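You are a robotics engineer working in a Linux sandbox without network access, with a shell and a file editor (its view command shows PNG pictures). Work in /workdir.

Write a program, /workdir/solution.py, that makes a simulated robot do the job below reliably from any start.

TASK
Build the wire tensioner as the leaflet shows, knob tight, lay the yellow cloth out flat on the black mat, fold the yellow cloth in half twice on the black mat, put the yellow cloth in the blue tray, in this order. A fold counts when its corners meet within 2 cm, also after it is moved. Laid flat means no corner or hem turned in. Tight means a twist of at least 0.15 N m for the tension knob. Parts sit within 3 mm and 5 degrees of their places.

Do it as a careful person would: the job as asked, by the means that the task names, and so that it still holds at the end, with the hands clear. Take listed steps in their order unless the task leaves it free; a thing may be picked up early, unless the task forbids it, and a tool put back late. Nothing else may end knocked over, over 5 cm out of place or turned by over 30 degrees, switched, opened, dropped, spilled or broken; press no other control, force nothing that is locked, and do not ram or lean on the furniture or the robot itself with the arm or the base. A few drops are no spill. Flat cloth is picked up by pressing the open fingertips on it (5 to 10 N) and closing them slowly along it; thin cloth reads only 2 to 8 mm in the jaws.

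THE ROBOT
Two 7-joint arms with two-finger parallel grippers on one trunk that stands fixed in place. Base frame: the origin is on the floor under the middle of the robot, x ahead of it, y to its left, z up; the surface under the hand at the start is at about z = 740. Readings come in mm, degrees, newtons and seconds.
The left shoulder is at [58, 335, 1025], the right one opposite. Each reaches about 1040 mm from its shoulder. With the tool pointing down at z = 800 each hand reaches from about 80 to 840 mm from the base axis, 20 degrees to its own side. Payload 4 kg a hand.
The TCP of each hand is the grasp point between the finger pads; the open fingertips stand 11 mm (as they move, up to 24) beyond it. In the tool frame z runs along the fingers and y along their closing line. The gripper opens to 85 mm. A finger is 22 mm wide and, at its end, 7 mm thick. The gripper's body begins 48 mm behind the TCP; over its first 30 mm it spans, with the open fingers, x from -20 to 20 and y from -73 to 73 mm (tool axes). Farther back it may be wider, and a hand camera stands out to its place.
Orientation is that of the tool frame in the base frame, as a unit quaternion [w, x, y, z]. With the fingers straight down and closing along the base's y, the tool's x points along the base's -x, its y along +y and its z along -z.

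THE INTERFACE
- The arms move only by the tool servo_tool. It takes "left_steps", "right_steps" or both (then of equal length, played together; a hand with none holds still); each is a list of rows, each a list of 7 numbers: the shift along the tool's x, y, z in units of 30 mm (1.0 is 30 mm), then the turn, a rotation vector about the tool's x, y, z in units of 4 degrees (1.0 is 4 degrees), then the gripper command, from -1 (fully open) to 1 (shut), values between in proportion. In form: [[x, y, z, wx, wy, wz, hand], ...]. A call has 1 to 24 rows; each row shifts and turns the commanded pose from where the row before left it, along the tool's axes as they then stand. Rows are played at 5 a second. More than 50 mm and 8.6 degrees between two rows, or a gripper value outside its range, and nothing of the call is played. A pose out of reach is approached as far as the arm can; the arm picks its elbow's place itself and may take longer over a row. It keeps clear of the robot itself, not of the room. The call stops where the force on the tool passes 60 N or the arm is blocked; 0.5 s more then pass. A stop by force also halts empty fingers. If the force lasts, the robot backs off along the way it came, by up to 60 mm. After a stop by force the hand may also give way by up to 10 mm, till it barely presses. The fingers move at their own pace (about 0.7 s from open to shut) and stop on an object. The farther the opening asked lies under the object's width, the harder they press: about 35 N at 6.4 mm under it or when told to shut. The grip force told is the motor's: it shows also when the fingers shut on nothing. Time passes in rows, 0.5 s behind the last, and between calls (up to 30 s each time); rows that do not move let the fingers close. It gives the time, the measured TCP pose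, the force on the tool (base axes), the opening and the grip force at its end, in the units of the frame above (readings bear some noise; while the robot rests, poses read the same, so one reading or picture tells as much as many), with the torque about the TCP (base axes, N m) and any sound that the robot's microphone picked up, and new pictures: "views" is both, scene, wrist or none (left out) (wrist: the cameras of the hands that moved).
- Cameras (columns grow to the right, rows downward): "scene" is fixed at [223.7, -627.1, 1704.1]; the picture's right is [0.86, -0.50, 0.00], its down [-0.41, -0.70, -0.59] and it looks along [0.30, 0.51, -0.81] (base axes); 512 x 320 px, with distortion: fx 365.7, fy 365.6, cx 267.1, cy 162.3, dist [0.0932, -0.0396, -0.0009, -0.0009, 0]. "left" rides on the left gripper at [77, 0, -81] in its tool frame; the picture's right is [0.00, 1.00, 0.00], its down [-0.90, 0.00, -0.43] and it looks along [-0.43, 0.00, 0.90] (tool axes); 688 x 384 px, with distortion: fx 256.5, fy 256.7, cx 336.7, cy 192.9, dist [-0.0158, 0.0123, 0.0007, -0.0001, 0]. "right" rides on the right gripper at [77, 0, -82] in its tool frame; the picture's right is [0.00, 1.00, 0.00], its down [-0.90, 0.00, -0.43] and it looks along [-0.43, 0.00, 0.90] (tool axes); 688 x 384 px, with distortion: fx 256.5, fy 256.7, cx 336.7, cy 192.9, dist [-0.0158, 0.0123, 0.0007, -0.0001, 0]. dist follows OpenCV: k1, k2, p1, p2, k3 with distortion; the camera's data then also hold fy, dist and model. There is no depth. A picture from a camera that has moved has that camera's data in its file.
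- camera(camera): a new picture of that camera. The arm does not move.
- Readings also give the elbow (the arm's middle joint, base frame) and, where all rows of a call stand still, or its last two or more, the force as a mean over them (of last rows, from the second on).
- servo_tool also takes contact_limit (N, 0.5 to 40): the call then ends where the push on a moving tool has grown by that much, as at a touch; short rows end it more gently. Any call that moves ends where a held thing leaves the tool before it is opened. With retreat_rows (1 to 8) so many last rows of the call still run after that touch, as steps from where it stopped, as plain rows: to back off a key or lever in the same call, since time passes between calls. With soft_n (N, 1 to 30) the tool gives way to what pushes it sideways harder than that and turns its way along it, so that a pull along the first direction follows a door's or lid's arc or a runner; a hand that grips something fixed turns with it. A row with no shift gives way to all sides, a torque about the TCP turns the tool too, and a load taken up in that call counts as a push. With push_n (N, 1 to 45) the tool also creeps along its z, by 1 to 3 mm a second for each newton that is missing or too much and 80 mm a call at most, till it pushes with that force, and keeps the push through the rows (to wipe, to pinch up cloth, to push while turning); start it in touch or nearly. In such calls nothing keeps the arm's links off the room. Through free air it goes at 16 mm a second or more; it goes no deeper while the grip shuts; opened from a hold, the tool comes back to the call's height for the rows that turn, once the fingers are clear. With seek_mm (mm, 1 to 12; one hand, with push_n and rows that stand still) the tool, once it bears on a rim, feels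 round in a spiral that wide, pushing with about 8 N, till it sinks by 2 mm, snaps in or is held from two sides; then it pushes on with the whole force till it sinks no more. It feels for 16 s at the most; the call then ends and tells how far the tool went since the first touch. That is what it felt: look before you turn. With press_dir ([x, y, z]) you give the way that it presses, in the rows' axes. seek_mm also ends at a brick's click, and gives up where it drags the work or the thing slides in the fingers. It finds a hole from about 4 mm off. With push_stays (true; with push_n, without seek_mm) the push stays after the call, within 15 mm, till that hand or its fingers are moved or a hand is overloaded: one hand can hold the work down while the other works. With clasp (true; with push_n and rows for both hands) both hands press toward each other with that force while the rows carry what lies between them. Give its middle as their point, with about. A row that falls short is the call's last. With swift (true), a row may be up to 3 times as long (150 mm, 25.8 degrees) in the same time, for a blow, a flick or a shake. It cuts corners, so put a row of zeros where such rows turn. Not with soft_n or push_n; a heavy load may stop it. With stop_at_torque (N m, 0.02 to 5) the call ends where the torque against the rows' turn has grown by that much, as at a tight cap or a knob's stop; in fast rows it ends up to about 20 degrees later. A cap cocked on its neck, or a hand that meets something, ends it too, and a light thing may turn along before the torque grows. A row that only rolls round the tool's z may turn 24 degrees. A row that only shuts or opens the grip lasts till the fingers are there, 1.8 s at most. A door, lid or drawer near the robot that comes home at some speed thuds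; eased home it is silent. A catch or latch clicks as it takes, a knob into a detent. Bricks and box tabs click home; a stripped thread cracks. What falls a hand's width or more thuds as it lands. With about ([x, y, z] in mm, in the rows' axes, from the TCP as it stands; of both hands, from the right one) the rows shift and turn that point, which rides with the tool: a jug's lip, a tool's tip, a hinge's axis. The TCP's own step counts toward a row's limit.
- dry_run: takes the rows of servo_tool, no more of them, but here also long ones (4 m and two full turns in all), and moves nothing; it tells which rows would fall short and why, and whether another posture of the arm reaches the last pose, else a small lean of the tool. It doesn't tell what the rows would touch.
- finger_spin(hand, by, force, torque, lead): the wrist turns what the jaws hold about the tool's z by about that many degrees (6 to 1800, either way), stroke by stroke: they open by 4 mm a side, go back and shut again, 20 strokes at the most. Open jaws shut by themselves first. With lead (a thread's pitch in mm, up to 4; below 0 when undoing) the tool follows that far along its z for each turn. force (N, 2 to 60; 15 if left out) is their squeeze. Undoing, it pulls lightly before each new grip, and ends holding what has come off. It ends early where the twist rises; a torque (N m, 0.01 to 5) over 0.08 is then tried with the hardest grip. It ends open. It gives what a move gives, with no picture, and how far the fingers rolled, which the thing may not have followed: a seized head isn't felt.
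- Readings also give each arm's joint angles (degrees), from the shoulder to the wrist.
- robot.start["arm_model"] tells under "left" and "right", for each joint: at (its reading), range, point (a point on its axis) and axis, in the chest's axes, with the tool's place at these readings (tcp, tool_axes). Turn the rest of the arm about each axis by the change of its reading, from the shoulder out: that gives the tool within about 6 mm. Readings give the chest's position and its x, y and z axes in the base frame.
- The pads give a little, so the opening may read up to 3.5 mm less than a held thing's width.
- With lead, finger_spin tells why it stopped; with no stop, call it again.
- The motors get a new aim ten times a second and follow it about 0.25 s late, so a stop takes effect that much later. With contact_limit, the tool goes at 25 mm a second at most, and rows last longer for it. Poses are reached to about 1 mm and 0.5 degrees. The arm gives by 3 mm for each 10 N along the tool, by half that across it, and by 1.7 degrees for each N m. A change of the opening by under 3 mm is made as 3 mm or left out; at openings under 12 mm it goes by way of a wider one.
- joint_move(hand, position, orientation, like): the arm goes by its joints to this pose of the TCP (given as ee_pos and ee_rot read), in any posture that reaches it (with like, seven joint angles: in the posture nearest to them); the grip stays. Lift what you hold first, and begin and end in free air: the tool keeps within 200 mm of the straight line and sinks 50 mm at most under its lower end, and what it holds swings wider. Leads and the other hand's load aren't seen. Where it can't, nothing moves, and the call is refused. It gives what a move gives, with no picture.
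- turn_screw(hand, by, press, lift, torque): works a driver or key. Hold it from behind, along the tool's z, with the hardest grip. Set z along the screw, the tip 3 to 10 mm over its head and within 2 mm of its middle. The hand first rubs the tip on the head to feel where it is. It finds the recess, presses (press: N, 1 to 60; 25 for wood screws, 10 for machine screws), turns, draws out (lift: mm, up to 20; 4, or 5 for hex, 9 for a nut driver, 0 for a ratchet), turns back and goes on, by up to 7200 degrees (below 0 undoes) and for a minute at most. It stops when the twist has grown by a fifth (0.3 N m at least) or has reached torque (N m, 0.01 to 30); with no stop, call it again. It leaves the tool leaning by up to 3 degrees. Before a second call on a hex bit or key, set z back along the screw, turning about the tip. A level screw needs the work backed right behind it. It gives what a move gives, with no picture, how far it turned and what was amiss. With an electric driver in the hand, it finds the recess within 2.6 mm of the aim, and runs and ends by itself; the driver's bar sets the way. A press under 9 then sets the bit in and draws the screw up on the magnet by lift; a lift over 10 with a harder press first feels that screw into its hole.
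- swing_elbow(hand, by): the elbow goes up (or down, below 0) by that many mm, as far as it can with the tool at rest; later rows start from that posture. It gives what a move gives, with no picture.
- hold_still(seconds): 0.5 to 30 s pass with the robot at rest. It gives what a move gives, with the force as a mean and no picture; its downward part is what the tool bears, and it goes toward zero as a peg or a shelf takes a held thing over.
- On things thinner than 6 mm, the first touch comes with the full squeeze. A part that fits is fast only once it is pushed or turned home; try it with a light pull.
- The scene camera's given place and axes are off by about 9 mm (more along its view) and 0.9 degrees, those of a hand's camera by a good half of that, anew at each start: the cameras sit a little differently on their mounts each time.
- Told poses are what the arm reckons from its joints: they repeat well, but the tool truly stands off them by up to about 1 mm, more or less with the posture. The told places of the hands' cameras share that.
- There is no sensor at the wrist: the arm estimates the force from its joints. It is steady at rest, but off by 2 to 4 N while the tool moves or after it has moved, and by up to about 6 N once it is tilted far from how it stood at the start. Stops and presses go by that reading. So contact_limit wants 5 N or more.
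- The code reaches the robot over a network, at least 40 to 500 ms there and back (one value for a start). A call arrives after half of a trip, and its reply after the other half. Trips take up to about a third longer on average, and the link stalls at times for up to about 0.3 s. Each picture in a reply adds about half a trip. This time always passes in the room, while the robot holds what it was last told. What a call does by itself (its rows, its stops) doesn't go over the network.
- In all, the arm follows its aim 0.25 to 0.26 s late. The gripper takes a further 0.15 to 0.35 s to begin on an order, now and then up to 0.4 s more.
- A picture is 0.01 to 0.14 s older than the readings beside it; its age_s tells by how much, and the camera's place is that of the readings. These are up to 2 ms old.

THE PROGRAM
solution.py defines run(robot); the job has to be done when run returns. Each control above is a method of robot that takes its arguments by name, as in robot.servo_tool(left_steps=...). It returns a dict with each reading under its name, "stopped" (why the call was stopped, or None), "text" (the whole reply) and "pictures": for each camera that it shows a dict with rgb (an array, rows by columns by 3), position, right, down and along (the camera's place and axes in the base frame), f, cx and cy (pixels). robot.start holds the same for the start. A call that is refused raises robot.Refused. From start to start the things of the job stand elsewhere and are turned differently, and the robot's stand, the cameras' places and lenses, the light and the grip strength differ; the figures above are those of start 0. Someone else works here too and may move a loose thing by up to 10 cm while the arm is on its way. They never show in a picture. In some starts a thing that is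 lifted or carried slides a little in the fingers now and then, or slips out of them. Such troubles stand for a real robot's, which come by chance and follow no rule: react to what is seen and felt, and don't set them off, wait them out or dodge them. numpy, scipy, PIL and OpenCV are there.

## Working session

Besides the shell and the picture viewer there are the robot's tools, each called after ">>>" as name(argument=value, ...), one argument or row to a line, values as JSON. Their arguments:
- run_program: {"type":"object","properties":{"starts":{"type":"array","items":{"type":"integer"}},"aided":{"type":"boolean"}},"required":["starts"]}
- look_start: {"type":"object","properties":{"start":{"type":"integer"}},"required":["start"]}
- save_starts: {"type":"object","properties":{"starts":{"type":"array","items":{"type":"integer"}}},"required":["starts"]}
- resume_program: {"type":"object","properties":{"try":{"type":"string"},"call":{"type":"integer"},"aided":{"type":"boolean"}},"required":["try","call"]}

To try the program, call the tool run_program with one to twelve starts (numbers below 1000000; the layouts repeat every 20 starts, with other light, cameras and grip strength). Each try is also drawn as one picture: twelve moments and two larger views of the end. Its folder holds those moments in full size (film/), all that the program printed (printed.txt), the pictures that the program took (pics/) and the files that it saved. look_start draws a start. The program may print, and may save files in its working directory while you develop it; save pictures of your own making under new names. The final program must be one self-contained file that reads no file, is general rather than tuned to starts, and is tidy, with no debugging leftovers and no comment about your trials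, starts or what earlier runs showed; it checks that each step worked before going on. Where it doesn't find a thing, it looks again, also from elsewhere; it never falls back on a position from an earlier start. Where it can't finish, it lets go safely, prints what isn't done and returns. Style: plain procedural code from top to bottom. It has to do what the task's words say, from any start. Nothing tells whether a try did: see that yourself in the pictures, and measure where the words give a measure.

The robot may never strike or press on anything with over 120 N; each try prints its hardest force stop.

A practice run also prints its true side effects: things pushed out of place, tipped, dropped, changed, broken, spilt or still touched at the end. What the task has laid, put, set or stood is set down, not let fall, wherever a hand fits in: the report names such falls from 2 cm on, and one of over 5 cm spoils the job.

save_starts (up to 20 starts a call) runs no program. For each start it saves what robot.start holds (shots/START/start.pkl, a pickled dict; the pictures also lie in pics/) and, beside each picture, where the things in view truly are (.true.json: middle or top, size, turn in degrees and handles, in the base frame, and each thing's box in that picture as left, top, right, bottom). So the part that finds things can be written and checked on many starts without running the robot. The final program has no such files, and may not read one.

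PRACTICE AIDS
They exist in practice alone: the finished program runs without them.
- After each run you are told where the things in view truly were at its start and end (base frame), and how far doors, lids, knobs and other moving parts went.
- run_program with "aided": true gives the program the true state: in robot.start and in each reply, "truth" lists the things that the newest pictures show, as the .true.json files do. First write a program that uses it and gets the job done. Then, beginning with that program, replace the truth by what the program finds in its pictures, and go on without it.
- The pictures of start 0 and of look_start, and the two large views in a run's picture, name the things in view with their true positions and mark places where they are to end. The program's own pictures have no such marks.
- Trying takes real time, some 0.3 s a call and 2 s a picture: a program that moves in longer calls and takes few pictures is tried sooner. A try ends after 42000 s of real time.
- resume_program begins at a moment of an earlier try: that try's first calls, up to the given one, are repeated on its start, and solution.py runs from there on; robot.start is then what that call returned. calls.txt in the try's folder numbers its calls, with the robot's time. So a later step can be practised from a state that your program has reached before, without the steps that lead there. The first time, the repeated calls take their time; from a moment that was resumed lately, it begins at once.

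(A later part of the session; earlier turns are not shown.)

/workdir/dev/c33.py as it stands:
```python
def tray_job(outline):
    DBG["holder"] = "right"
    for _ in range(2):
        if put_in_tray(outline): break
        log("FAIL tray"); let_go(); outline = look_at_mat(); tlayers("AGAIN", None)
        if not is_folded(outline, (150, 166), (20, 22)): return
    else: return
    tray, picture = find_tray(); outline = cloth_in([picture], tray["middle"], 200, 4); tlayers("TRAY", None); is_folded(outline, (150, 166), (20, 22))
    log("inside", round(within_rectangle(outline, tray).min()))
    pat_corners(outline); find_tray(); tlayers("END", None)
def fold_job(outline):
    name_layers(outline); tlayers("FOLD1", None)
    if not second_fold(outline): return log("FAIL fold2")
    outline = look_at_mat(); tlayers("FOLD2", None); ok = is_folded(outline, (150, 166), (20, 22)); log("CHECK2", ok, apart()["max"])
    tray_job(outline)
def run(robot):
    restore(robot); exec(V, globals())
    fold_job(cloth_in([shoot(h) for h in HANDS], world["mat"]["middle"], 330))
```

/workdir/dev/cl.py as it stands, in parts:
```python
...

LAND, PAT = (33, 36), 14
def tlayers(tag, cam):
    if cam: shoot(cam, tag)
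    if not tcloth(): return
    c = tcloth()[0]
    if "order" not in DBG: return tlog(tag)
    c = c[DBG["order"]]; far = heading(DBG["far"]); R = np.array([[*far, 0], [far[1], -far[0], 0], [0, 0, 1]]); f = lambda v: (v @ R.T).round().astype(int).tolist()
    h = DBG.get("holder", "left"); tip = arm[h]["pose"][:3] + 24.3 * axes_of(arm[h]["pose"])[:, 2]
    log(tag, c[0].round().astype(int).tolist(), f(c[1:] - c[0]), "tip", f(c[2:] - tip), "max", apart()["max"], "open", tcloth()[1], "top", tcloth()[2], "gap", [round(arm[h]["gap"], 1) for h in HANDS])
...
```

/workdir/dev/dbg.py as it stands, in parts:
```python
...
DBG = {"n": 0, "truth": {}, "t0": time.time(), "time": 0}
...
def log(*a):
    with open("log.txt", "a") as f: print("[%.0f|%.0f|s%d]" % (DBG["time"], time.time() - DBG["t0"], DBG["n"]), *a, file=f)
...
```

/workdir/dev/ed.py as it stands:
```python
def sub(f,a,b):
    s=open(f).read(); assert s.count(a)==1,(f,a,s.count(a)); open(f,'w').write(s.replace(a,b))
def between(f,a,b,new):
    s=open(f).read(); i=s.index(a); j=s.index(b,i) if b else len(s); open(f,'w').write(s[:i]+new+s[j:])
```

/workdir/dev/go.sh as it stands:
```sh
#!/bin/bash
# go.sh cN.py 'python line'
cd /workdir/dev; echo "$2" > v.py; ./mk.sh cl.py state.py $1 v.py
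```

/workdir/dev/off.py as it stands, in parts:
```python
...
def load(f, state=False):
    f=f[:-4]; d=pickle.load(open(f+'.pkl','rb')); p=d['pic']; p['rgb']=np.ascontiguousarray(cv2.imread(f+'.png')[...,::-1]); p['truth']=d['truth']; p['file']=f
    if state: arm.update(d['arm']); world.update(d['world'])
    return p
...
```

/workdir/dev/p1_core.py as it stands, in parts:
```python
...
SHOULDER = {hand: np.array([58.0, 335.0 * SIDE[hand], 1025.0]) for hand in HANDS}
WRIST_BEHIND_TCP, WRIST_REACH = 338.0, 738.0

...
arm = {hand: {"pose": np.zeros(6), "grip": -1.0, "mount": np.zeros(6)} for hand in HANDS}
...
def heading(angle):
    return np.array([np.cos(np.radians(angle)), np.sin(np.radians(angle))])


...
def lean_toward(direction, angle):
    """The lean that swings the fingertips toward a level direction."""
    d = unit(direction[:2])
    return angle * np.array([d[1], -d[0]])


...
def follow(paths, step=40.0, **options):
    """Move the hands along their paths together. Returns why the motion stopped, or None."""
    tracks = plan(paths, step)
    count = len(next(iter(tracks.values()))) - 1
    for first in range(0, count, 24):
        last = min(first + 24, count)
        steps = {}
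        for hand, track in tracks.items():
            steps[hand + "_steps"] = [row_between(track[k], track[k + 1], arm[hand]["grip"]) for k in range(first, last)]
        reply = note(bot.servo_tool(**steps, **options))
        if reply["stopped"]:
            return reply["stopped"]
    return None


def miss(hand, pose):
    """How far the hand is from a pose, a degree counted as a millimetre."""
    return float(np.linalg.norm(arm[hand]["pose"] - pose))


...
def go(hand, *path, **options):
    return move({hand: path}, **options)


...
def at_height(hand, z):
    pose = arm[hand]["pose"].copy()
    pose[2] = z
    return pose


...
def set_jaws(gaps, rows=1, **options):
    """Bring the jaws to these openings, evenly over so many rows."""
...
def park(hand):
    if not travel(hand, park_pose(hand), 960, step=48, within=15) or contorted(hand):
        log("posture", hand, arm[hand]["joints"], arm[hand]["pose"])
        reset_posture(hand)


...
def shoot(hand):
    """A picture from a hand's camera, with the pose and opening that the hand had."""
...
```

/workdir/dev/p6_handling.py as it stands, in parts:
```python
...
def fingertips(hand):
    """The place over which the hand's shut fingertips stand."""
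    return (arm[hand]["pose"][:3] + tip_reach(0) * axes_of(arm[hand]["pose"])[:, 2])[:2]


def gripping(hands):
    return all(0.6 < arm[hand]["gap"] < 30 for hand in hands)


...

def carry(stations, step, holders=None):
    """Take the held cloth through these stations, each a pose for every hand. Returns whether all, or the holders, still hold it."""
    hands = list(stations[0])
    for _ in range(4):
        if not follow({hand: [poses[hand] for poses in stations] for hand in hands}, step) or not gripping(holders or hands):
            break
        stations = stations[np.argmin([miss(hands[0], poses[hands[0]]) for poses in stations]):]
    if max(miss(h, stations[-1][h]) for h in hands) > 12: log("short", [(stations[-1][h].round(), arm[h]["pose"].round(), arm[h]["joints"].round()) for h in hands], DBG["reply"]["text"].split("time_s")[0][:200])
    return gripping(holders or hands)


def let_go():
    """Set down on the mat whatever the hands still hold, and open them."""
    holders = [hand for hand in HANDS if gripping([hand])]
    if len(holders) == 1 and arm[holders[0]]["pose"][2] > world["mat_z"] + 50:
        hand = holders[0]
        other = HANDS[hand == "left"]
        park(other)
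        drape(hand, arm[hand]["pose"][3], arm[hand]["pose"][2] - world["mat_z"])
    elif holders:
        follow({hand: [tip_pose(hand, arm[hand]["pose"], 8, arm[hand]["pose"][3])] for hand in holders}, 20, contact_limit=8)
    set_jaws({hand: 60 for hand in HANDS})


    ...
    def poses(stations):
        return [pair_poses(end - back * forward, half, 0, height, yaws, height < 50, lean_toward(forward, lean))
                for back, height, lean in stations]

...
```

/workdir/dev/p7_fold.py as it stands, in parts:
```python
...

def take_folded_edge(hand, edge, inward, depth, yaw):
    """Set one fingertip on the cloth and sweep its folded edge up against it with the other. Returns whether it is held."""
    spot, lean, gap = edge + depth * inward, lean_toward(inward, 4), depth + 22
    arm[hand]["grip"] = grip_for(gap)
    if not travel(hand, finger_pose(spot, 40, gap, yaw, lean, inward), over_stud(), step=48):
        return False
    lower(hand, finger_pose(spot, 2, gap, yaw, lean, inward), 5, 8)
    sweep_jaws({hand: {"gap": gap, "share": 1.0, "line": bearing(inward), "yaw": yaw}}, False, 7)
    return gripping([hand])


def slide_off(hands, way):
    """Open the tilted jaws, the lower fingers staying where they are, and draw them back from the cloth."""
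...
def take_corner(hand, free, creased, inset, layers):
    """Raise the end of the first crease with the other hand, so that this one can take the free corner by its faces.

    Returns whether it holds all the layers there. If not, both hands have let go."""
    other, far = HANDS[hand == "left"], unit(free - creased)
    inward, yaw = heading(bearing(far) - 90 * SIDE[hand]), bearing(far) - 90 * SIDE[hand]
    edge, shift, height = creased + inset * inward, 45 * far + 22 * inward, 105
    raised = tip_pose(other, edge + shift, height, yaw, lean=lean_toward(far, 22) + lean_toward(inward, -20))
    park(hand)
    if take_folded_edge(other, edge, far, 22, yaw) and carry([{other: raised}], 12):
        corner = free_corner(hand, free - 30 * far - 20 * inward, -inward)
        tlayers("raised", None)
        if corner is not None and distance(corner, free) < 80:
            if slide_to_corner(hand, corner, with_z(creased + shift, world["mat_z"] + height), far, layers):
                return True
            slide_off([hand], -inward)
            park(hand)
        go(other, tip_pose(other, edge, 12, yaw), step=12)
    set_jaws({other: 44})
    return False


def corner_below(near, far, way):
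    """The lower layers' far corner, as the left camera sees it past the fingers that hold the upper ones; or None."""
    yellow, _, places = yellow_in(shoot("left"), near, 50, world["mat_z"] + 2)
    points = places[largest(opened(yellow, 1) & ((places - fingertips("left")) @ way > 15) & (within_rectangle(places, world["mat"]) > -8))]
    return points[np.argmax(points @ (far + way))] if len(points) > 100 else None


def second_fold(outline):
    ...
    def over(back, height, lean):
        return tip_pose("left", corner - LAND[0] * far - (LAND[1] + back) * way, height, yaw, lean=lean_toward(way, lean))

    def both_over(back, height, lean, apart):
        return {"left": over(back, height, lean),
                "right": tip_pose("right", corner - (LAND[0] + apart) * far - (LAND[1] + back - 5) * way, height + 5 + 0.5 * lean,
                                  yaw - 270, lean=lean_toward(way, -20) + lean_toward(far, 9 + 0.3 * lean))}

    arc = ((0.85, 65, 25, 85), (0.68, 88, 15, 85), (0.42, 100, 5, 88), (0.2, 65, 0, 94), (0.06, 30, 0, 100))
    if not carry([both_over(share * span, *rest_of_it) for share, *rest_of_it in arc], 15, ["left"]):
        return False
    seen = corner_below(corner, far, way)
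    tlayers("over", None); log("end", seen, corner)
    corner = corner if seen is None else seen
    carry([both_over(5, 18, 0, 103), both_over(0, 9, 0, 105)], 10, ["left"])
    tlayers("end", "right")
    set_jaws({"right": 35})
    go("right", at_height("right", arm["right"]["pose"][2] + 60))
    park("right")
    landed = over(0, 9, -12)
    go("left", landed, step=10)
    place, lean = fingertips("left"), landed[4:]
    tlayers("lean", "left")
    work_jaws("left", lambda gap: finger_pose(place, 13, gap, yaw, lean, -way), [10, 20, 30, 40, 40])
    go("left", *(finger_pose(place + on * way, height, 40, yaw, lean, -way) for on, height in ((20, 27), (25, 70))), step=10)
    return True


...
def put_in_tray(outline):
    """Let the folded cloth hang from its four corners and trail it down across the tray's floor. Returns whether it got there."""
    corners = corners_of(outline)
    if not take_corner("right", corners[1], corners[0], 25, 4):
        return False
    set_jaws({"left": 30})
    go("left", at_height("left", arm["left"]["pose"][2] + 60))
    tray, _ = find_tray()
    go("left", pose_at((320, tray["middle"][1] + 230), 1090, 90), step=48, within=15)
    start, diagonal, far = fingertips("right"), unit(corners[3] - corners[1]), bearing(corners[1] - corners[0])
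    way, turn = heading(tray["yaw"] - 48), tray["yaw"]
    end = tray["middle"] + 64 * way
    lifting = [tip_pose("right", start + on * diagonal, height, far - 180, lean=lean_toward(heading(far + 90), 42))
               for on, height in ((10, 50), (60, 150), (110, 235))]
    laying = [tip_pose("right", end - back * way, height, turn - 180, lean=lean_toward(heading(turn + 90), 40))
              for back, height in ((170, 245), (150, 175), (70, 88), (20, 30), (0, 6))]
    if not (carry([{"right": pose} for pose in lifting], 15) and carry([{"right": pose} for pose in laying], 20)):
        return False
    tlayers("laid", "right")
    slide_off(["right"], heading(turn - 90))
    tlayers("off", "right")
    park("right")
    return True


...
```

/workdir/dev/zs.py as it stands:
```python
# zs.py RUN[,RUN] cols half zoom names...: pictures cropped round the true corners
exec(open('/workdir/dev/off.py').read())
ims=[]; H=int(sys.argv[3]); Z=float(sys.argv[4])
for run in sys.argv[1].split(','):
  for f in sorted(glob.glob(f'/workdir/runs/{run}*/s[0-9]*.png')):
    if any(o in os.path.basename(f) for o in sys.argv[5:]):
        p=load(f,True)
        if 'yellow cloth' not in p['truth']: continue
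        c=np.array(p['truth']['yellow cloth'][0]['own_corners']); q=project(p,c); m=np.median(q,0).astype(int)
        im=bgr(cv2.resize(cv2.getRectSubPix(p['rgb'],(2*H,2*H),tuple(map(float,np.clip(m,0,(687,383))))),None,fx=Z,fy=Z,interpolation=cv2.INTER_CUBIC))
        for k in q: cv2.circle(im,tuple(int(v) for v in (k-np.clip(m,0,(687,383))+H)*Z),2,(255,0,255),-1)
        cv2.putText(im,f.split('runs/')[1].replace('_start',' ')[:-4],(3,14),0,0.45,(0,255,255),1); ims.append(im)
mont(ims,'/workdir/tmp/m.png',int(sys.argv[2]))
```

>>> resume_program(
  try="048_start62",
  call=100,
  aided=true,
)

```text
start 62: the program ran to its end; ended at 413 s after 96 calls; force stops 0; side effects: none; picture: runs/067_start62/film.png
truly, at the start (base frame, mm): tensioner foot middle [730.0, -352.0, 791.0], turned -84.0 degrees; pressure disc middle [565.0, -306.0, 744.0], turned -170.0 degrees; felt pad middle [549.0, -450.0, 745.0], turned -151.0 degrees; felt pad middle [720.0, -216.0, 745.0], turned -149.0 degrees; pressure disc middle [447.0, -293.0, 744.0], turned -89.0 degrees; buffer sleeve middle [615.0, -361.0, 751.0], turned -172.0 degrees; thrust collar middle [632.0, -200.0, 744.0], turned -26.0 degrees; tension knob middle [371.0, -294.0, 748.0], turned -21.0 degrees; yellow cloth middle [722.0, 377.0, 760.0], its own corners [[750.0, 453.0, 781.0], [636.0, 443.0, 745.0], [669.0, 293.0, 776.0], [785.0, 308.0, 745.0]], 25% lying open; black mat top [545.0, 50.0, 742.0], turned -90.0 degrees; tray top [473.0, 447.0, 744.0], turned -84.0 degrees; blue tray middle [473.0, 447.0, 752.0], turned -84.0 degrees
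truly, at the end (base frame, mm): tensioner foot middle [730.0, -352.0, 791.0], turned -84.0 degrees; pressure disc middle [565.0, -306.0, 744.0], turned -170.0 degrees; felt pad middle [549.0, -450.0, 745.0], turned -151.0 degrees; felt pad middle [720.0, -216.0, 745.0], turned -149.0 degrees; pressure disc middle [447.0, -293.0, 744.0], turned -89.0 degrees; buffer sleeve middle [615.0, -361.0, 751.0], turned -172.0 degrees; thrust collar middle [632.0, -200.0, 744.0], turned -26.0 degrees; tension knob middle [371.0, -294.0, 748.0], turned -21.0 degrees; yellow cloth middle [368.0, 500.0, 768.0], its own corners [[439.0, 437.0, 745.0], [438.0, 469.0, 745.0], [443.0, 470.0, 747.0], [408.0, 514.0, 781.0]], 18% lying open; black mat top [545.0, 50.0, 742.0], turned -90.0 degrees; tray top [473.0, 447.0, 744.0], turned -84.0 degrees; blue tray middle [473.0, 447.0, 752.0], turned -84.0 degrees; white tub middle [720.0, 377.0, 760.0], turned -79.0 degrees
```

```bash
cd /workdir/dev; cat ../runs/067_start62/log.txt | cut -c1-200; python3 zs.py 067_start62 5 130 1.15 under shut r_end. lean r_look_at_mat laid off find_tray free_corner
```

```text
[231|3|s2] FOLD1 [595, -107, 743] [[4, 10, 2], [-22, -326, 5], [-29, -330, 0]] tip [[-3, 4, -254], [-10, 0, -259]] max 342 open 0.53 top 757.0 gap [85.2, 85.2]
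[247|41|s3] raised [590, -97, 743] [[4, 9, 2], [-49, -329, 4], [-55, -331, 0]] tip [[-3, 100, -135], [-10, 98, -139]] max 346 open 0.46 top 858.0 gap [85.2, 2.4]
[257|83|s5] slid [590, -97, 743] [[4, 9, 2], [-40, -326, 11], [-49, -331, 7]] tip [[32, -34, -8], [23, -39, -12]] max 344 open 0.46 top 858.0 gap [30.5, 2.4]
[259|92|s6] shut [589, -84, 743] [[5, 9, 2], [-41, -301, 28], [-43, -305, 21]] tip [[32, -12, 18], [30, -17, 11]] max 318 open 0.44 top 859.0 gap [4.1, 2.4]
[266|128|s7] over [582, -89, 743] [[3, 9, 2], [11, -25, 49], [11, -27, 50]] tip [[29, 2, 24], [29, 0, 25]] max 61 open 0.24 top 799.0 gap [3.1, 2.4]
[266|128|s7] end [585.4 -96.9] [ 598.4 -115.9]
[268|139|s8] end [578, -81, 743] [[3, 9, 2], [-1, -17, 34], [-1, -19, 36]] tip [[27, 2, 26], [27, 0, 28]] max 45 open 0.24 top 781.0 gap [3.1, 2.9]
[275|174|s9] lean [582, -79, 743] [[3, 8, 2], [-4, -10, 34], [-5, -12, 37]] tip [[27, 7, 25], [26, 6, 28]] max 41 open 0.25 top 783.0 gap [3.1, 34.8]
[283|188|s11] FOLD2 [582, -79, 743] [[4, 8, 1], [3, 17, 1], [4, 14, 10]] tip [[12, 317, -260], [12, 314, -251]] max 18 open 0.29 top 765.0 gap [84.7, 85.2]
[283|188|s11] folded? [-7.6 -0.1  0.6 18.7] 1.093 0.8 True
[283|188|s11] CHECK2 True 18
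[300|232|s12] raised [585, -75, 743] [[5, 10, 1], [-8, 22, 0], [-4, 22, 11]] tip [[-8, -110, -136], [-4, -111, -125]] max 25 open 0.26 top 846.0 gap [0.7, 85.2]
[311|269|s14] slid [586, -75, 743] [[4, 8, 2], [11, 3, 22], [11, 1, 31]] tip [[38, 25, 3], [38, 23, 12]] max 33 open 0.26 top 846.0 gap [0.7, 30.5]
[312|278|s15] shut [587, -78, 743] [[4, 8, 1], [7, -2, 28], [6, 0, 33]] tip [[33, 12, 18], [32, 14, 23]] max 34 open 0.25 top 850.0 gap [0.7, 2.9]
[324|315|s15] FAIL tray
[343|327|s17] AGAIN [588, -78, 743] [[4, 8, 1], [-9, 26, 0], [-8, 25, 10]] tip [[39, 13, -259], [40, 12, -249]] max 28 open 0.29 top 766.0 gap [85.2, 85.2]
[343|327|s17] folded? [-2.   6.5 -0.6 12.7] 1.119 1.1 False
[359|377|s18] raised [588, -75, 743] [[5, 9, 2], [-51, 40, 0], [-36, 41, 8]] tip [[-34, -100, -139], [-19, -98, -131]] max 65 open 0.25 top 858.0 gap [9.1, 85.2]
[370|426|s20] slid [593, -67, 743] [[4, 5, 4], [-35, 2, 18], [-7, 26, 45]] tip [[-6, 20, -1], [22, 44, 26]] max 53 open 0.25 top 858.0 gap [9.1, 29.5]
[371|437|s21] shut [595, -70, 743] [[1, -4, 15], [-39, 0, 17], [-10, 25, 50]] tip [[-10, 11, 6], [20, 36, 39]] max 57 open 0.23 top 856.0 gap [9.1, 3.6]
[378|474|s22] tray {'middle': array([473.8, 446. ]), 'sides': array([241.4, 221.5]), 'yaw': 5.710593223571777}
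[391|534|s22] short [(array([ 523.,  387.,  772., -174.,   40.,    4.]), array([ 398.,  495., 1010., -174.,   44.,    2.]), array([ 60.,  73., -22.,   1.,  -1.,  69., -54.]))] 
[391|535|s23] laid [441, 472, 745] [[-4, 31, 0], [-52, -34, 255], [-27, -8, 291]] tip [[-12, 9, 8], [12, 36, 44]] max 294 open 0.14 top 1036.0 gap [85.2, 3.6]
[393|543|s24] off [438, 469, 745] [[-2, 32, 2], [-25, -48, 36], [4, -1, 2]] tip [[11, 0, -213], [40, 47, -247]] max 90 open 0.18 top 810.0 gap [85.2, 18.5]
[401|549|s25] tray {'middle': array([473.7, 445.8]), 'sides': array([241.2, 221.5]), 'yaw': 5.710592269897461}
[401|549|s25] TRAY [438, 469, 745] [[-2, 32, 2], [-25, -48, 36], [4, -1, 2]] tip [[130, -935, -256], [159, -888, -290]] max 90 open 0.18 top 810.0 gap [85.2, 26.4]
[401|549|s25] folded? [-70.3 -41.2 -32.9 -54.9] 0.436 35.2 False
[401|549|s25] inside -57
[413|569|s26] tray {'middle': array([473.7, 446. ]), 'sides': array([241.1, 221.7]), 'yaw': 5.617580413818359}
[413|569|s26] END [438, 469, 745] [[-2, 32, 0], [-25, -48, 36], [5, 0, 2]] tip [[130, -935, -256], [160, -888, -290]] max 90 open 0.18 top 810.0 gap [85.2, 26.4]
```

View /workdir/tmp/m.png

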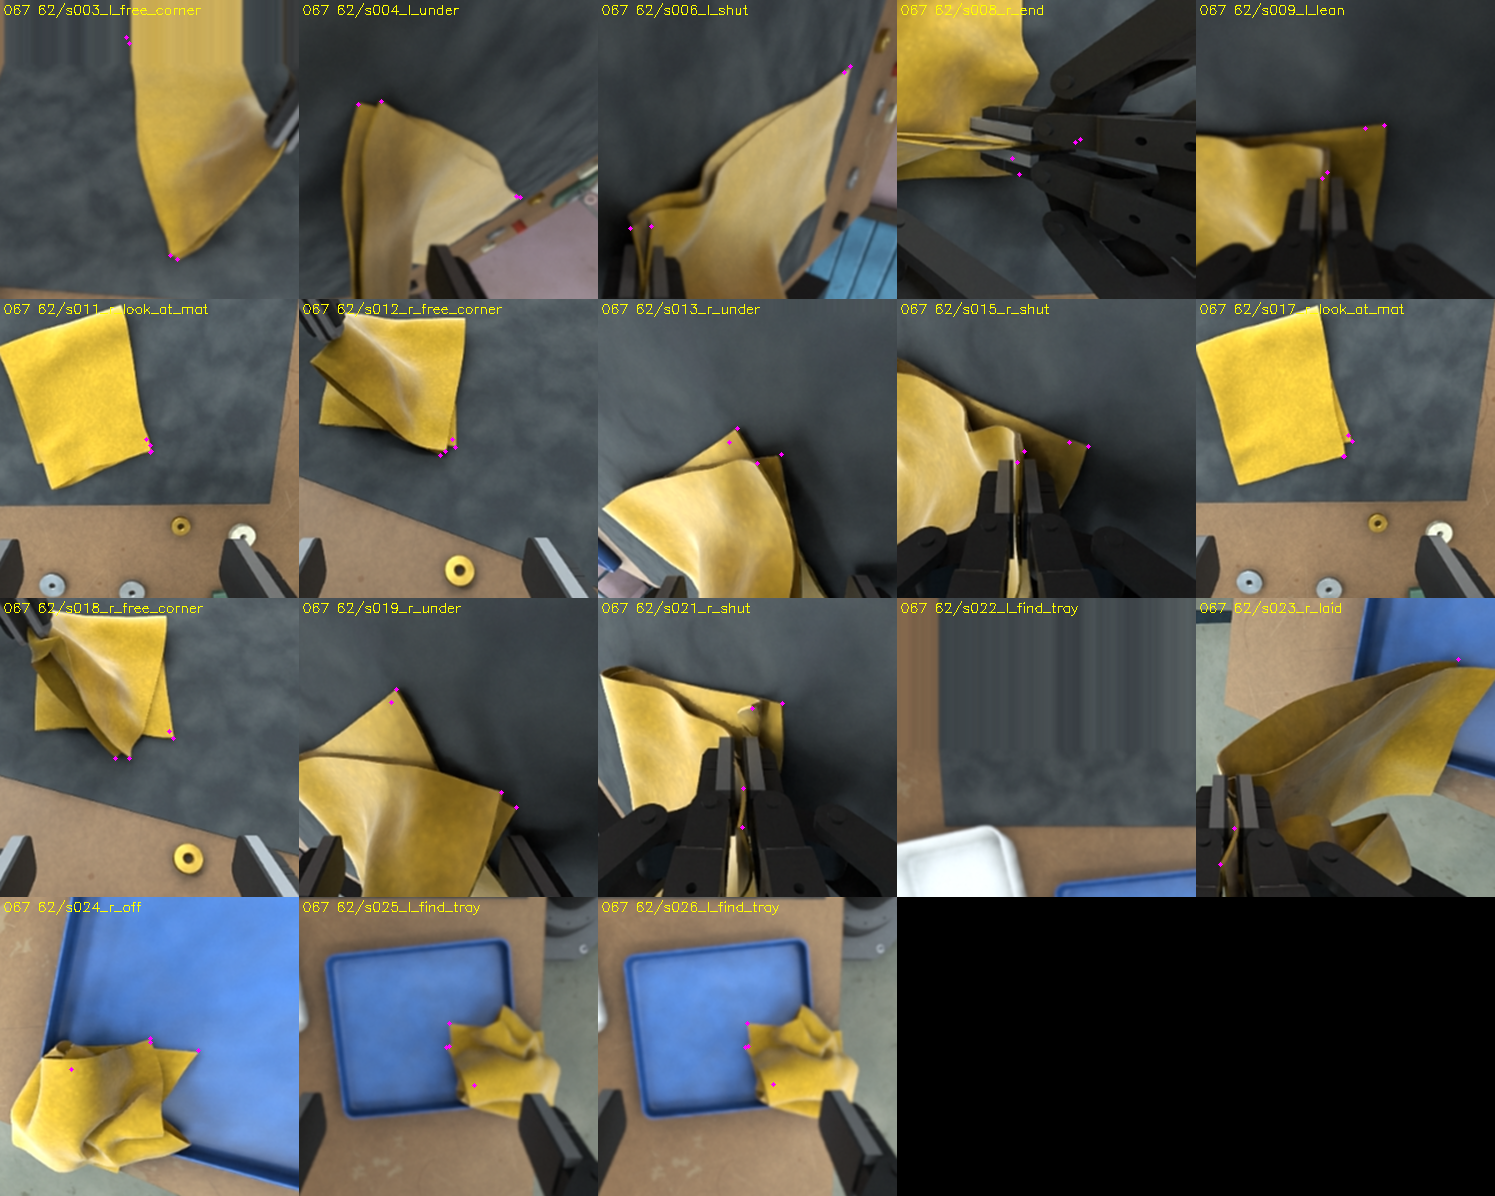

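```bash
cd /workdir/dev
python3 - <<'EOF'
import pickle, numpy as np
np.set_printoptions(precision=2,suppress=True,linewidth=200)
s=pickle.load(open('/workdir/shots/0/start.pkl','rb'))
m=s['arm_model']['right']
print(type(m), m.keys() if isinstance(m,dict) else len(m))
print(m)
EOF
sed -n '/ 38[0-9]\.\| 39[0-3]\./p' ../runs/067_start62/calls.txt | cut -c1-200; grep -n "!!" ../runs/067_start62/log.txt
```

```text
<class 'dict'> dict_keys(['at', 'range', 'point', 'axis', 'slides', 'tcp', 'tool_axes'])
{'at': [3.99, 19.14, -34.12, 77.44, 10.6, 86.62, 142.75], 'range': [[-175.0, 175.0], [-126.0, 126.0], [-175.0, 175.0], [2.0, 145.0], [-175.0, 175.0], [-117.0, 117.0], [-175.0, 175.0]], 'point': [[60.0, -330.0, -128.4], [60.4, -335.4, 0.0], [129.6, -336.9, 198.8], [194.7, -327.1, 398.7], [356.5, -196.1, 387.5], [440.6, -131.9, 381.2], [440.4, -131.8, 213.7]], 'axis': [[0.0, 0.0, 1.0], [-0.0696, 0.9976, 0.0], [-0.327, -0.0228, -0.9447], [-0.5863, 0.789, 0.1839], [-0.7945, -0.6043, 0.0595], [-0.6054, 0.796, 0.0002], [0.0005, 0.0001, 1.0]], 'slides': [False, False, False, False, False, False, False], 'tcp': [440.3, -131.9, 71.7], 'tool_axes': [[-1.0, -0.0001, 0.0005], [-0.0001, 1.0, -0.0001], [-0.0005, -0.0001, -1.0]]}
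183 384.2 s servo_tool
184 389.7 s servo_tool
185 390.9 s servo_tool
186 391.0 s camera
187 392.6 s servo_tool
188 392.7 s camera
```

```bash
cd /workdir/dev; python3 - <<'EOF'
exec(open('/workdir/dev/ed.py').read())
sub('p1_core.py','WRIST_BEHIND_TCP, WRIST_REACH = 338.0, 738.0','WRIST_BEHIND_TCP, WRIST_REACH = 310.0, 728.0')
sub('p1_core.py','''        if reply["stopped"]:
            return reply["stopped"]
    return None''','''        if reply["stopped"]:
            return reply["stopped"]
        if last < count and any(miss(hand, track[last]) > 25 for hand, track in tracks.items()):
            return "fell short"
    return None''')
between('p6_handling.py','def carry(stations, step, holders=None):','def let_go():','''def carry(stations, step, holders=None):
    """Take the held cloth through these stations, each a pose for every hand.

    Returns whether the hands, or the holders among them, have come to the last one and still hold it."""
    hands = list(stations[0])
    for attempt in range(5):
        follow({hand: [poses[hand] for poses in stations] for hand in hands}, step)
        misses = [max(miss(hand, poses[hand]) for hand in hands) for poses in stations]
        if misses[-1] < 10 or not gripping(holders or hands):
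            break
        log("short", [(stations[-1][h].round(), arm[h]["pose"].round(), arm[h]["joints"].round()) for h in hands], DBG["reply"]["text"].split("time_s")[0][:200])
        stations = stations[min(np.argmin(misses) + attempt % 2, len(stations) - 1):]
    return gripping(holders or hands) and misses[-1] < 25


''')
sub('p7_fold.py','''def take_folded_edge(hand, edge, inward, depth, yaw):
    """Set one fingertip on the cloth and sweep its folded edge up against it with the other. Returns whether it is held."""
    spot, lean, gap = edge + depth * inward, lean_toward(inward, 4), depth + 22''','''def take_folded_edge(hand, edge, inward, yaw, layers):
    """Set one fingertip on the cloth and sweep its folded edge up against it with the other. Returns whether it is held.

    The hand leans so that the sweeping finger is down on the mat when it meets the edge."""
    depth, angle = EDGE[layers]
    spot, lean, gap = edge + depth * inward, lean_toward(inward, angle), depth + 22''')
sub('p7_fold.py','''    return gripping([hand])


def slide_off''','''    log("edge", arm[hand]["gap"]); shoot(hand, "edge")
    return gripping([hand])


def slide_off''')
sub('p7_fold.py','take_folded_edge(other, edge, far, 22, yaw)','take_folded_edge(other, edge, far, yaw, layers)')
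between('p7_fold.py','    arc = ((0.85','    place, lean = fingertips("left")','''    arc = ((0.85, 65, 25, 85), (0.68, 88, 15, 85), (0.42, 100, 5, 88), (0.22, 65, 0, 94), (0.08, 28, 0, 104))
    if not carry([both_over(share * span, *rest_of_it) for share, *rest_of_it in arc], 15, ["left"]):
        return False
    tlayers("both", "right")
    set_jaws({"right": 35})
    go("right", at_height("right", arm["right"]["pose"][2] + 60))
    park("right")
    seen = corner_below(corner, far, way)
    tlayers("over", None); log("end", seen, corner)
    corner = corner if seen is None else seen
    landed = over(0, 9, -12)
    if not carry([{"left": over(5, 20, -8)}, {"left": landed}], 10):
        return False
''')
sub('p7_fold.py','''lean_toward(heading(turn + 90), 40))
              for back, height in ((170, 245), (150, 175), (70, 88), (20, 30), (0, 6))]''','''lean_toward(heading(turn + 90), lean))
              for back, height, lean in ((170, 240, 55), (150, 172, 52), (70, 88, 46), (20, 30, 40), (0, 6, 40))]''')
sub('cl.py','LAND, PAT = (33, 36), 14','LAND, PAT, EDGE = (34, 34), 14, {2: (22, 4), 4: (32, 9)}')
sub('c33.py','for _ in range(2):\n        if put_in_tray','for _ in range(1):\n        if put_in_tray')
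EOF
./go.sh c33.py 'V = ""'
```

```text
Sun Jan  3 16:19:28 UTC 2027
```

>>> resume_program(
  try="048_start62",
  call=100,
  aided=true,
)

```text
start 62: the program ran to its end; ended at 346 s after 63 calls; force stops 0; side effects: none; picture: runs/068_start62/film.png
truly, at the start (base frame, mm): tensioner foot middle [730.0, -352.0, 791.0], turned -84.0 degrees; pressure disc middle [565.0, -306.0, 744.0], turned -170.0 degrees; felt pad middle [549.0, -450.0, 745.0], turned -151.0 degrees; felt pad middle [720.0, -216.0, 745.0], turned -149.0 degrees; pressure disc middle [447.0, -293.0, 744.0], turned -89.0 degrees; buffer sleeve middle [615.0, -361.0, 751.0], turned -172.0 degrees; thrust collar middle [632.0, -200.0, 744.0], turned -26.0 degrees; tension knob middle [371.0, -294.0, 748.0], turned -21.0 degrees; yellow cloth middle [722.0, 377.0, 760.0], its own corners [[750.0, 453.0, 781.0], [636.0, 443.0, 745.0], [669.0, 293.0, 776.0], [785.0, 308.0, 745.0]], 25% lying open; black mat top [545.0, 50.0, 742.0], turned -90.0 degrees; tray top [473.0, 447.0, 744.0], turned -84.0 degrees; blue tray middle [473.0, 447.0, 752.0], turned -84.0 degrees
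truly, at the end (base frame, mm): tensioner foot middle [730.0, -352.0, 791.0], turned -84.0 degrees; pressure disc middle [565.0, -306.0, 744.0], turned -170.0 degrees; felt pad middle [549.0, -450.0, 745.0], turned -151.0 degrees; felt pad middle [720.0, -216.0, 745.0], turned -149.0 degrees; pressure disc middle [447.0, -293.0, 744.0], turned -89.0 degrees; buffer sleeve middle [615.0, -361.0, 751.0], turned -172.0 degrees; thrust collar middle [632.0, -200.0, 744.0], turned -26.0 degrees; tension knob middle [371.0, -294.0, 748.0], turned -21.0 degrees; yellow cloth middle [524.0, -44.0, 747.0], its own corners [[643.0, -91.0, 745.0], [635.0, -83.0, 743.0], [576.0, -122.0, 754.0], [579.0, -127.0, 743.0]], 31% lying open; black mat top [545.0, 50.0, 742.0], turned -90.0 degrees; tray top [473.0, 447.0, 744.0], turned -84.0 degrees; white tub middle [720.0, 377.0, 760.0], turned -79.0 degrees; blue tray middle [473.0, 447.0, 752.0], turned -84.0 degrees
```

```bash
cd /workdir/dev; cat ../runs/068_start62/log.txt | cut -c1-200; python3 zs.py 068_start62 5 130 1.15 shut both lean r_look_at_mat laid off find_tray r_free_corner r_under l_edge
```

```text
[231|3|s2] FOLD1 [595, -107, 743] [[4, 10, 2], [-22, -326, 5], [-29, -330, 0]] tip [[-3, 4, -254], [-10, 0, -259]] max 342 open 0.53 top 757.0 gap [85.2, 85.2]
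[242|21|s2] edge 6.7
[247|41|s4] raised [592, -106, 743] [[3, 9, 2], [-32, -332, 4], [-37, -336, 0]] tip [[14, 106, -133], [10, 103, -137]] max 347 open 0.47 top 851.0 gap [85.2, 1.9]
[257|85|s6] slid [592, -106, 743] [[3, 9, 2], [-24, -328, 10], [-31, -335, 7]] tip [[34, -30, -9], [28, -36, -12]] max 346 open 0.47 top 851.0 gap [30.5, 1.9]
[259|94|s7] shut [590, -94, 743] [[3, 9, 2], [-21, -311, 23], [-33, -321, 13]] tip [[37, -14, 13], [25, -24, 3]] max 333 open 0.47 top 851.0 gap [2.9, 1.9]
[266|127|s8] both [584, -99, 743] [[2, 9, 1], [16, -36, 43], [8, -51, 44]] tip [[36, 4, 19], [29, -11, 20]] max 75 open 0.27 top 796.0 gap [2.4, 1.9]
[271|154|s9] over [584, -99, 743] [[2, 9, 1], [17, -35, 44], [9, -52, 45]] tip [[36, 5, 19], [29, -12, 20]] max 76 open 0.27 top 798.0 gap [2.4, 35.3]
[271|154|s9] end [ 586.4 -106.9] [ 598.4 -115.9]
[272|163|s10] lean [584, -100, 743] [[1, 11, 1], [2, -12, 26], [-9, -38, 35]] tip [[34, 15, 16], [23, -11, 25]] max 61 open 0.26 top 783.0 gap [2.4, 35.3]
[283|180|s12] FOLD2 [584, -117, 743] [[1, 12, 2], [8, 2, 2], [1, -1, 15]] tip [[14, 339, -258], [7, 337, -245]] max 18 open 0.28 top 763.0 gap [85.2, 85.2]
[283|180|s12] folded? [-13.9   9.8   4.3   8.6] 1.076 4.6 False
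[283|180|s12] CHECK2 True 18
[296|206|s12] edge 7.7
[301|230|s14] raised [611, -100, 743] [[3, 11, 2], [-30, 22, 2], [-34, 18, 15]] tip [[34, -112, -136], [30, -116, -123]] max 41 open 0.26 top 857.0 gap [1.9, 85.2]
[312|280|s16] slid [635, -83, 743] [[8, 5, 1], [-34, 19, 29], [-39, 12, 35]] tip [[10, 31, 11], [4, 25, 17]] max 58 open 0.26 top 857.0 gap [1.9, 29.5]
[314|288|s17] shut [636, -83, 743] [[7, 7, 2], [-37, 20, 28], [-43, 20, 29]] tip [[8, 22, 19], [2, 21, 20]] max 59 open 0.26 top 857.0 gap [1.9, 2.4]
[326|340|s17] FAIL tray
[345|354|s19] AGAIN [635, -83, 743] [[7, 9, 2], [-60, 38, 0], [-63, 33, 11]] tip [[34, 36, -259], [31, 30, -248]] max 74 open 0.31 top 769.0 gap [85.2, 85.2]
[345|354|s19] folded? [67.1 -6.4  1.2 -9.2] 1.23 3.5 True
```

View /workdir/tmp/m.png

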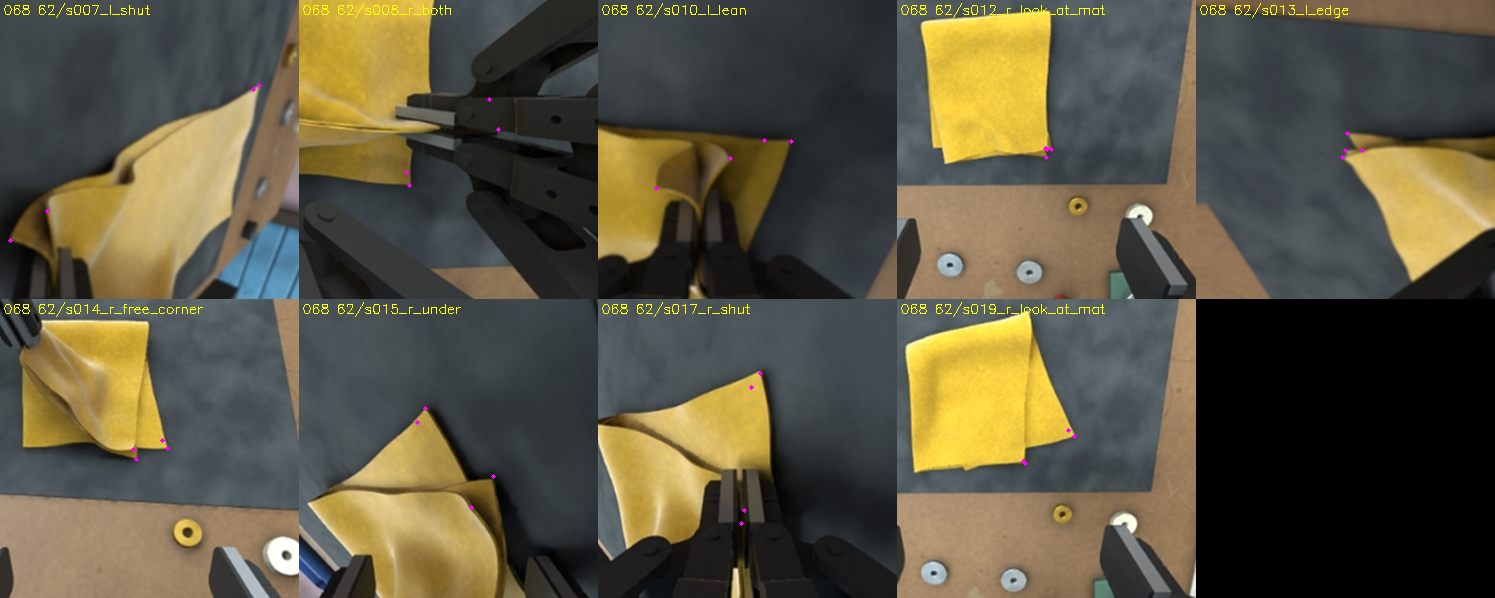

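```bash
cd /workdir/dev
cat c29.py; cat v.py; cut -c1-200 ../runs/059_start62/log.txt; grep -n " 28[2-4]\.[0-9] s" ../runs/068_start62/calls.txt; ls ../runs/059_start62/*.png | xargs -n1 basename | tr '\n' ' '; python3 zs.py 059_start62 5 70 2.1 s004 s005 s006 s007 s008 s009 s01
```

```text
def layers(tag, cam="right"):
    if cam: truth_of(bot.camera(camera=cam))
    c = tcloth()[0][ORDER]
    log(tag, c[0].round().astype(int).tolist(), (c[1:] - c[0]).round().astype(int).tolist(), "max", apart()["max"], "open", tcloth()[1], "top", tcloth()[2], "gap", arm["left"]["gap"])
def take_stack(c, depth=30):
    inward = unit(c[2] - c[0]); line = bearing(inward) + 90
    pinch = {"at": c[0] + depth * inward, "line": line, "gap": 82, "share": 0.5, "yaw": 140 + wrap(bearing(inward) - 140, 180)}
    pinch_up({"left": pinch}); return pinch, inward
def side_look(spot, way, tag):
    arm["left"]["grip"] = -1.0
    travel("left", viewing_pose(spot + 80 * way, world["table"] + 190, bearing(way), 45), 860, step=48, within=15); shoot("left", tag); layers(tag, None)
def run(robot):
    global ORDER
    restore(robot); ORDER = [1, 0, 3, 2]; log("V", V)
    outline = cloth_in([shoot(h) for h in HANDS], world["mat"]["middle"], 330); layers("start")
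    park("right"); tray, _ = find_tray()
    pinch, inward = take_stack(np.roll(corners_of(outline), -1, 0), V[0]); spot, yaw = pinch["at"], pinch["yaw"]
    way = heading(45 + tray["yaw"]); end = tray["middle"] + 70 * way; last = yaw + wrap(bearing(-way) - bearing(inward))
    carry([{"left": tip_pose("left", spot + on * inward, h, yaw)} for on, h in ((15, 50), (70, 150), (130, 235))], 15); layers("lift", "left")
    carry([{"left": tip_pose("left", end - back * way, h, last)} for back, h in ((170, 240), (150, 180), (70, 95), (20, 35), (0, 4))], 20); layers("laid", "left")
    set_jaws({"left": 80}, 10); layers("open", "left")
    side_look(end, way, "opened")
    for back, spread_gap in V[1]:
        arm["left"]["grip"] = 1.0
        travel("left", tip_pose("left", end - back * way, 50, last), 840, step=48)
        lower("left", tip_pose("left", end - back * way, 2, last), 5, 6); log("pressed at", arm["left"]["pose"])
        if spread_gap > 0: sweep_jaws({"left": dict(pinch, gap=spread_gap - 6)}, True, 3)
        elif spread_gap < 0: follow({"left": [arm["left"]["pose"]] * 2 + [arm["left"]["pose"] + np.pad(-spread_gap * way, (0, 4))]}, 4, push_n=3)
        layers("down", "left")
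        side_look(end, way, "ironed")
    find_tray(); layers("end", None)
V = ""
[288|1|s0] V (30, ((5, 0), (5, 30), (40, -55)))
[288|3|s2] start [591, -96, 743] [[5, -8, 1], [1, 3, 3], [3, 8, 9]] max 18 open 0.28 top 765.0 gap 85.2
[294|6|s3] tray {'middle': array([473.6, 445.9]), 'sides': array([242.4, 222.1]), 'yaw': 5.572197437286377}
[310|38|s3] pinched [('left', 6.7, array([573., -86., 766., 143.,  -0.,  -0.]))]
[315|52|s3] lift [472, -11, 965] [[8, -8, 13], [0, 0, 14], [-6, 5, 26]] max 27 open 0.14 top 1011.0 gap 4.1
[323|76|s3] laid [524, 509, 745] [[6, 6, 7], [-4, -4, 8], [-9, -9, 21]] max 25 open 0.23 top 787.0 gap 4.1
[328|88|s3] open [517, 507, 745] [[8, 12, 4], [-6, 10, 10], [-12, 5, 17]] max 25 open 0.24 top 786.0 gap 79.9
[337|94|s4] opened [517, 507, 745] [[8, 12, 4], [-6, 10, 10], [-12, 5, 17]] max 25 open 0.24 top 786.0 gap 84.7
[347|105|s4] pressed at [516.3 495.5 772.3 230.6   0.3  -0. ]
[347|106|s4] down [503, 513, 745] [[14, 11, 0], [7, 11, 1], [7, 10, 10]] max 18 open 0.25 top 776.0 gap 0.0
[356|114|s5] ironed [502, 514, 745] [[12, 13, 0], [8, 10, 3], [5, 8, 10]] max 18 open 0.25 top 777.0 gap 85.2
[365|123|s5] pressed at [515.1 496.7 771.7 230.4  -0.2   0.2]
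[374|159|s5] down [486, 524, 745] [[11, 14, 1], [9, 11, 2], [10, 10, 6]] max 18 open 0.24 top 776.0 gap 30.0
[384|166|s6] ironed [482, 524, 745] [[11, 16, 0], [11, 11, 2], [12, 8, 7]] max 19 open 0.24 top 777.0 gap 84.7
[393|176|s6] pressed at [493.7 469.9 772.7 230.6  -0.3   0. ]
[397|190|s6] down [514, 550, 745] [[7, 11, 7], [14, 12, 8], [22, 13, 6]] max 26 open 0.24 top 786.0 gap 0.0
[408|199|s7] ironed [513, 550, 745] [[9, 11, 7], [15, 12, 8], [22, 13, 7]] max 26 open 0.25 top 774.0 gap 85.2
[411|201|s8] tray {'middle': array([471.2, 447.6]), 'sides': array([241.8, 221.8]), 'yaw': 6.581944942474365}
[411|201|s8] end [513, 550, 745] [[9, 11, 7], [15, 12, 8], [22, 13, 7]] max 26 open 0.25 top 774.0 gap 85.2
132:132 283.0 s servo_tool
133:133 283.1 s camera
134:134 283.3 s camera
film.png s001_l_run.png s002_r_run.png s003_l_find_tray.png s004_l_opened.png s005_l_ironed.png s006_l_ironed.png s007_l_ironed.png s008_l_find_tray.png 
```

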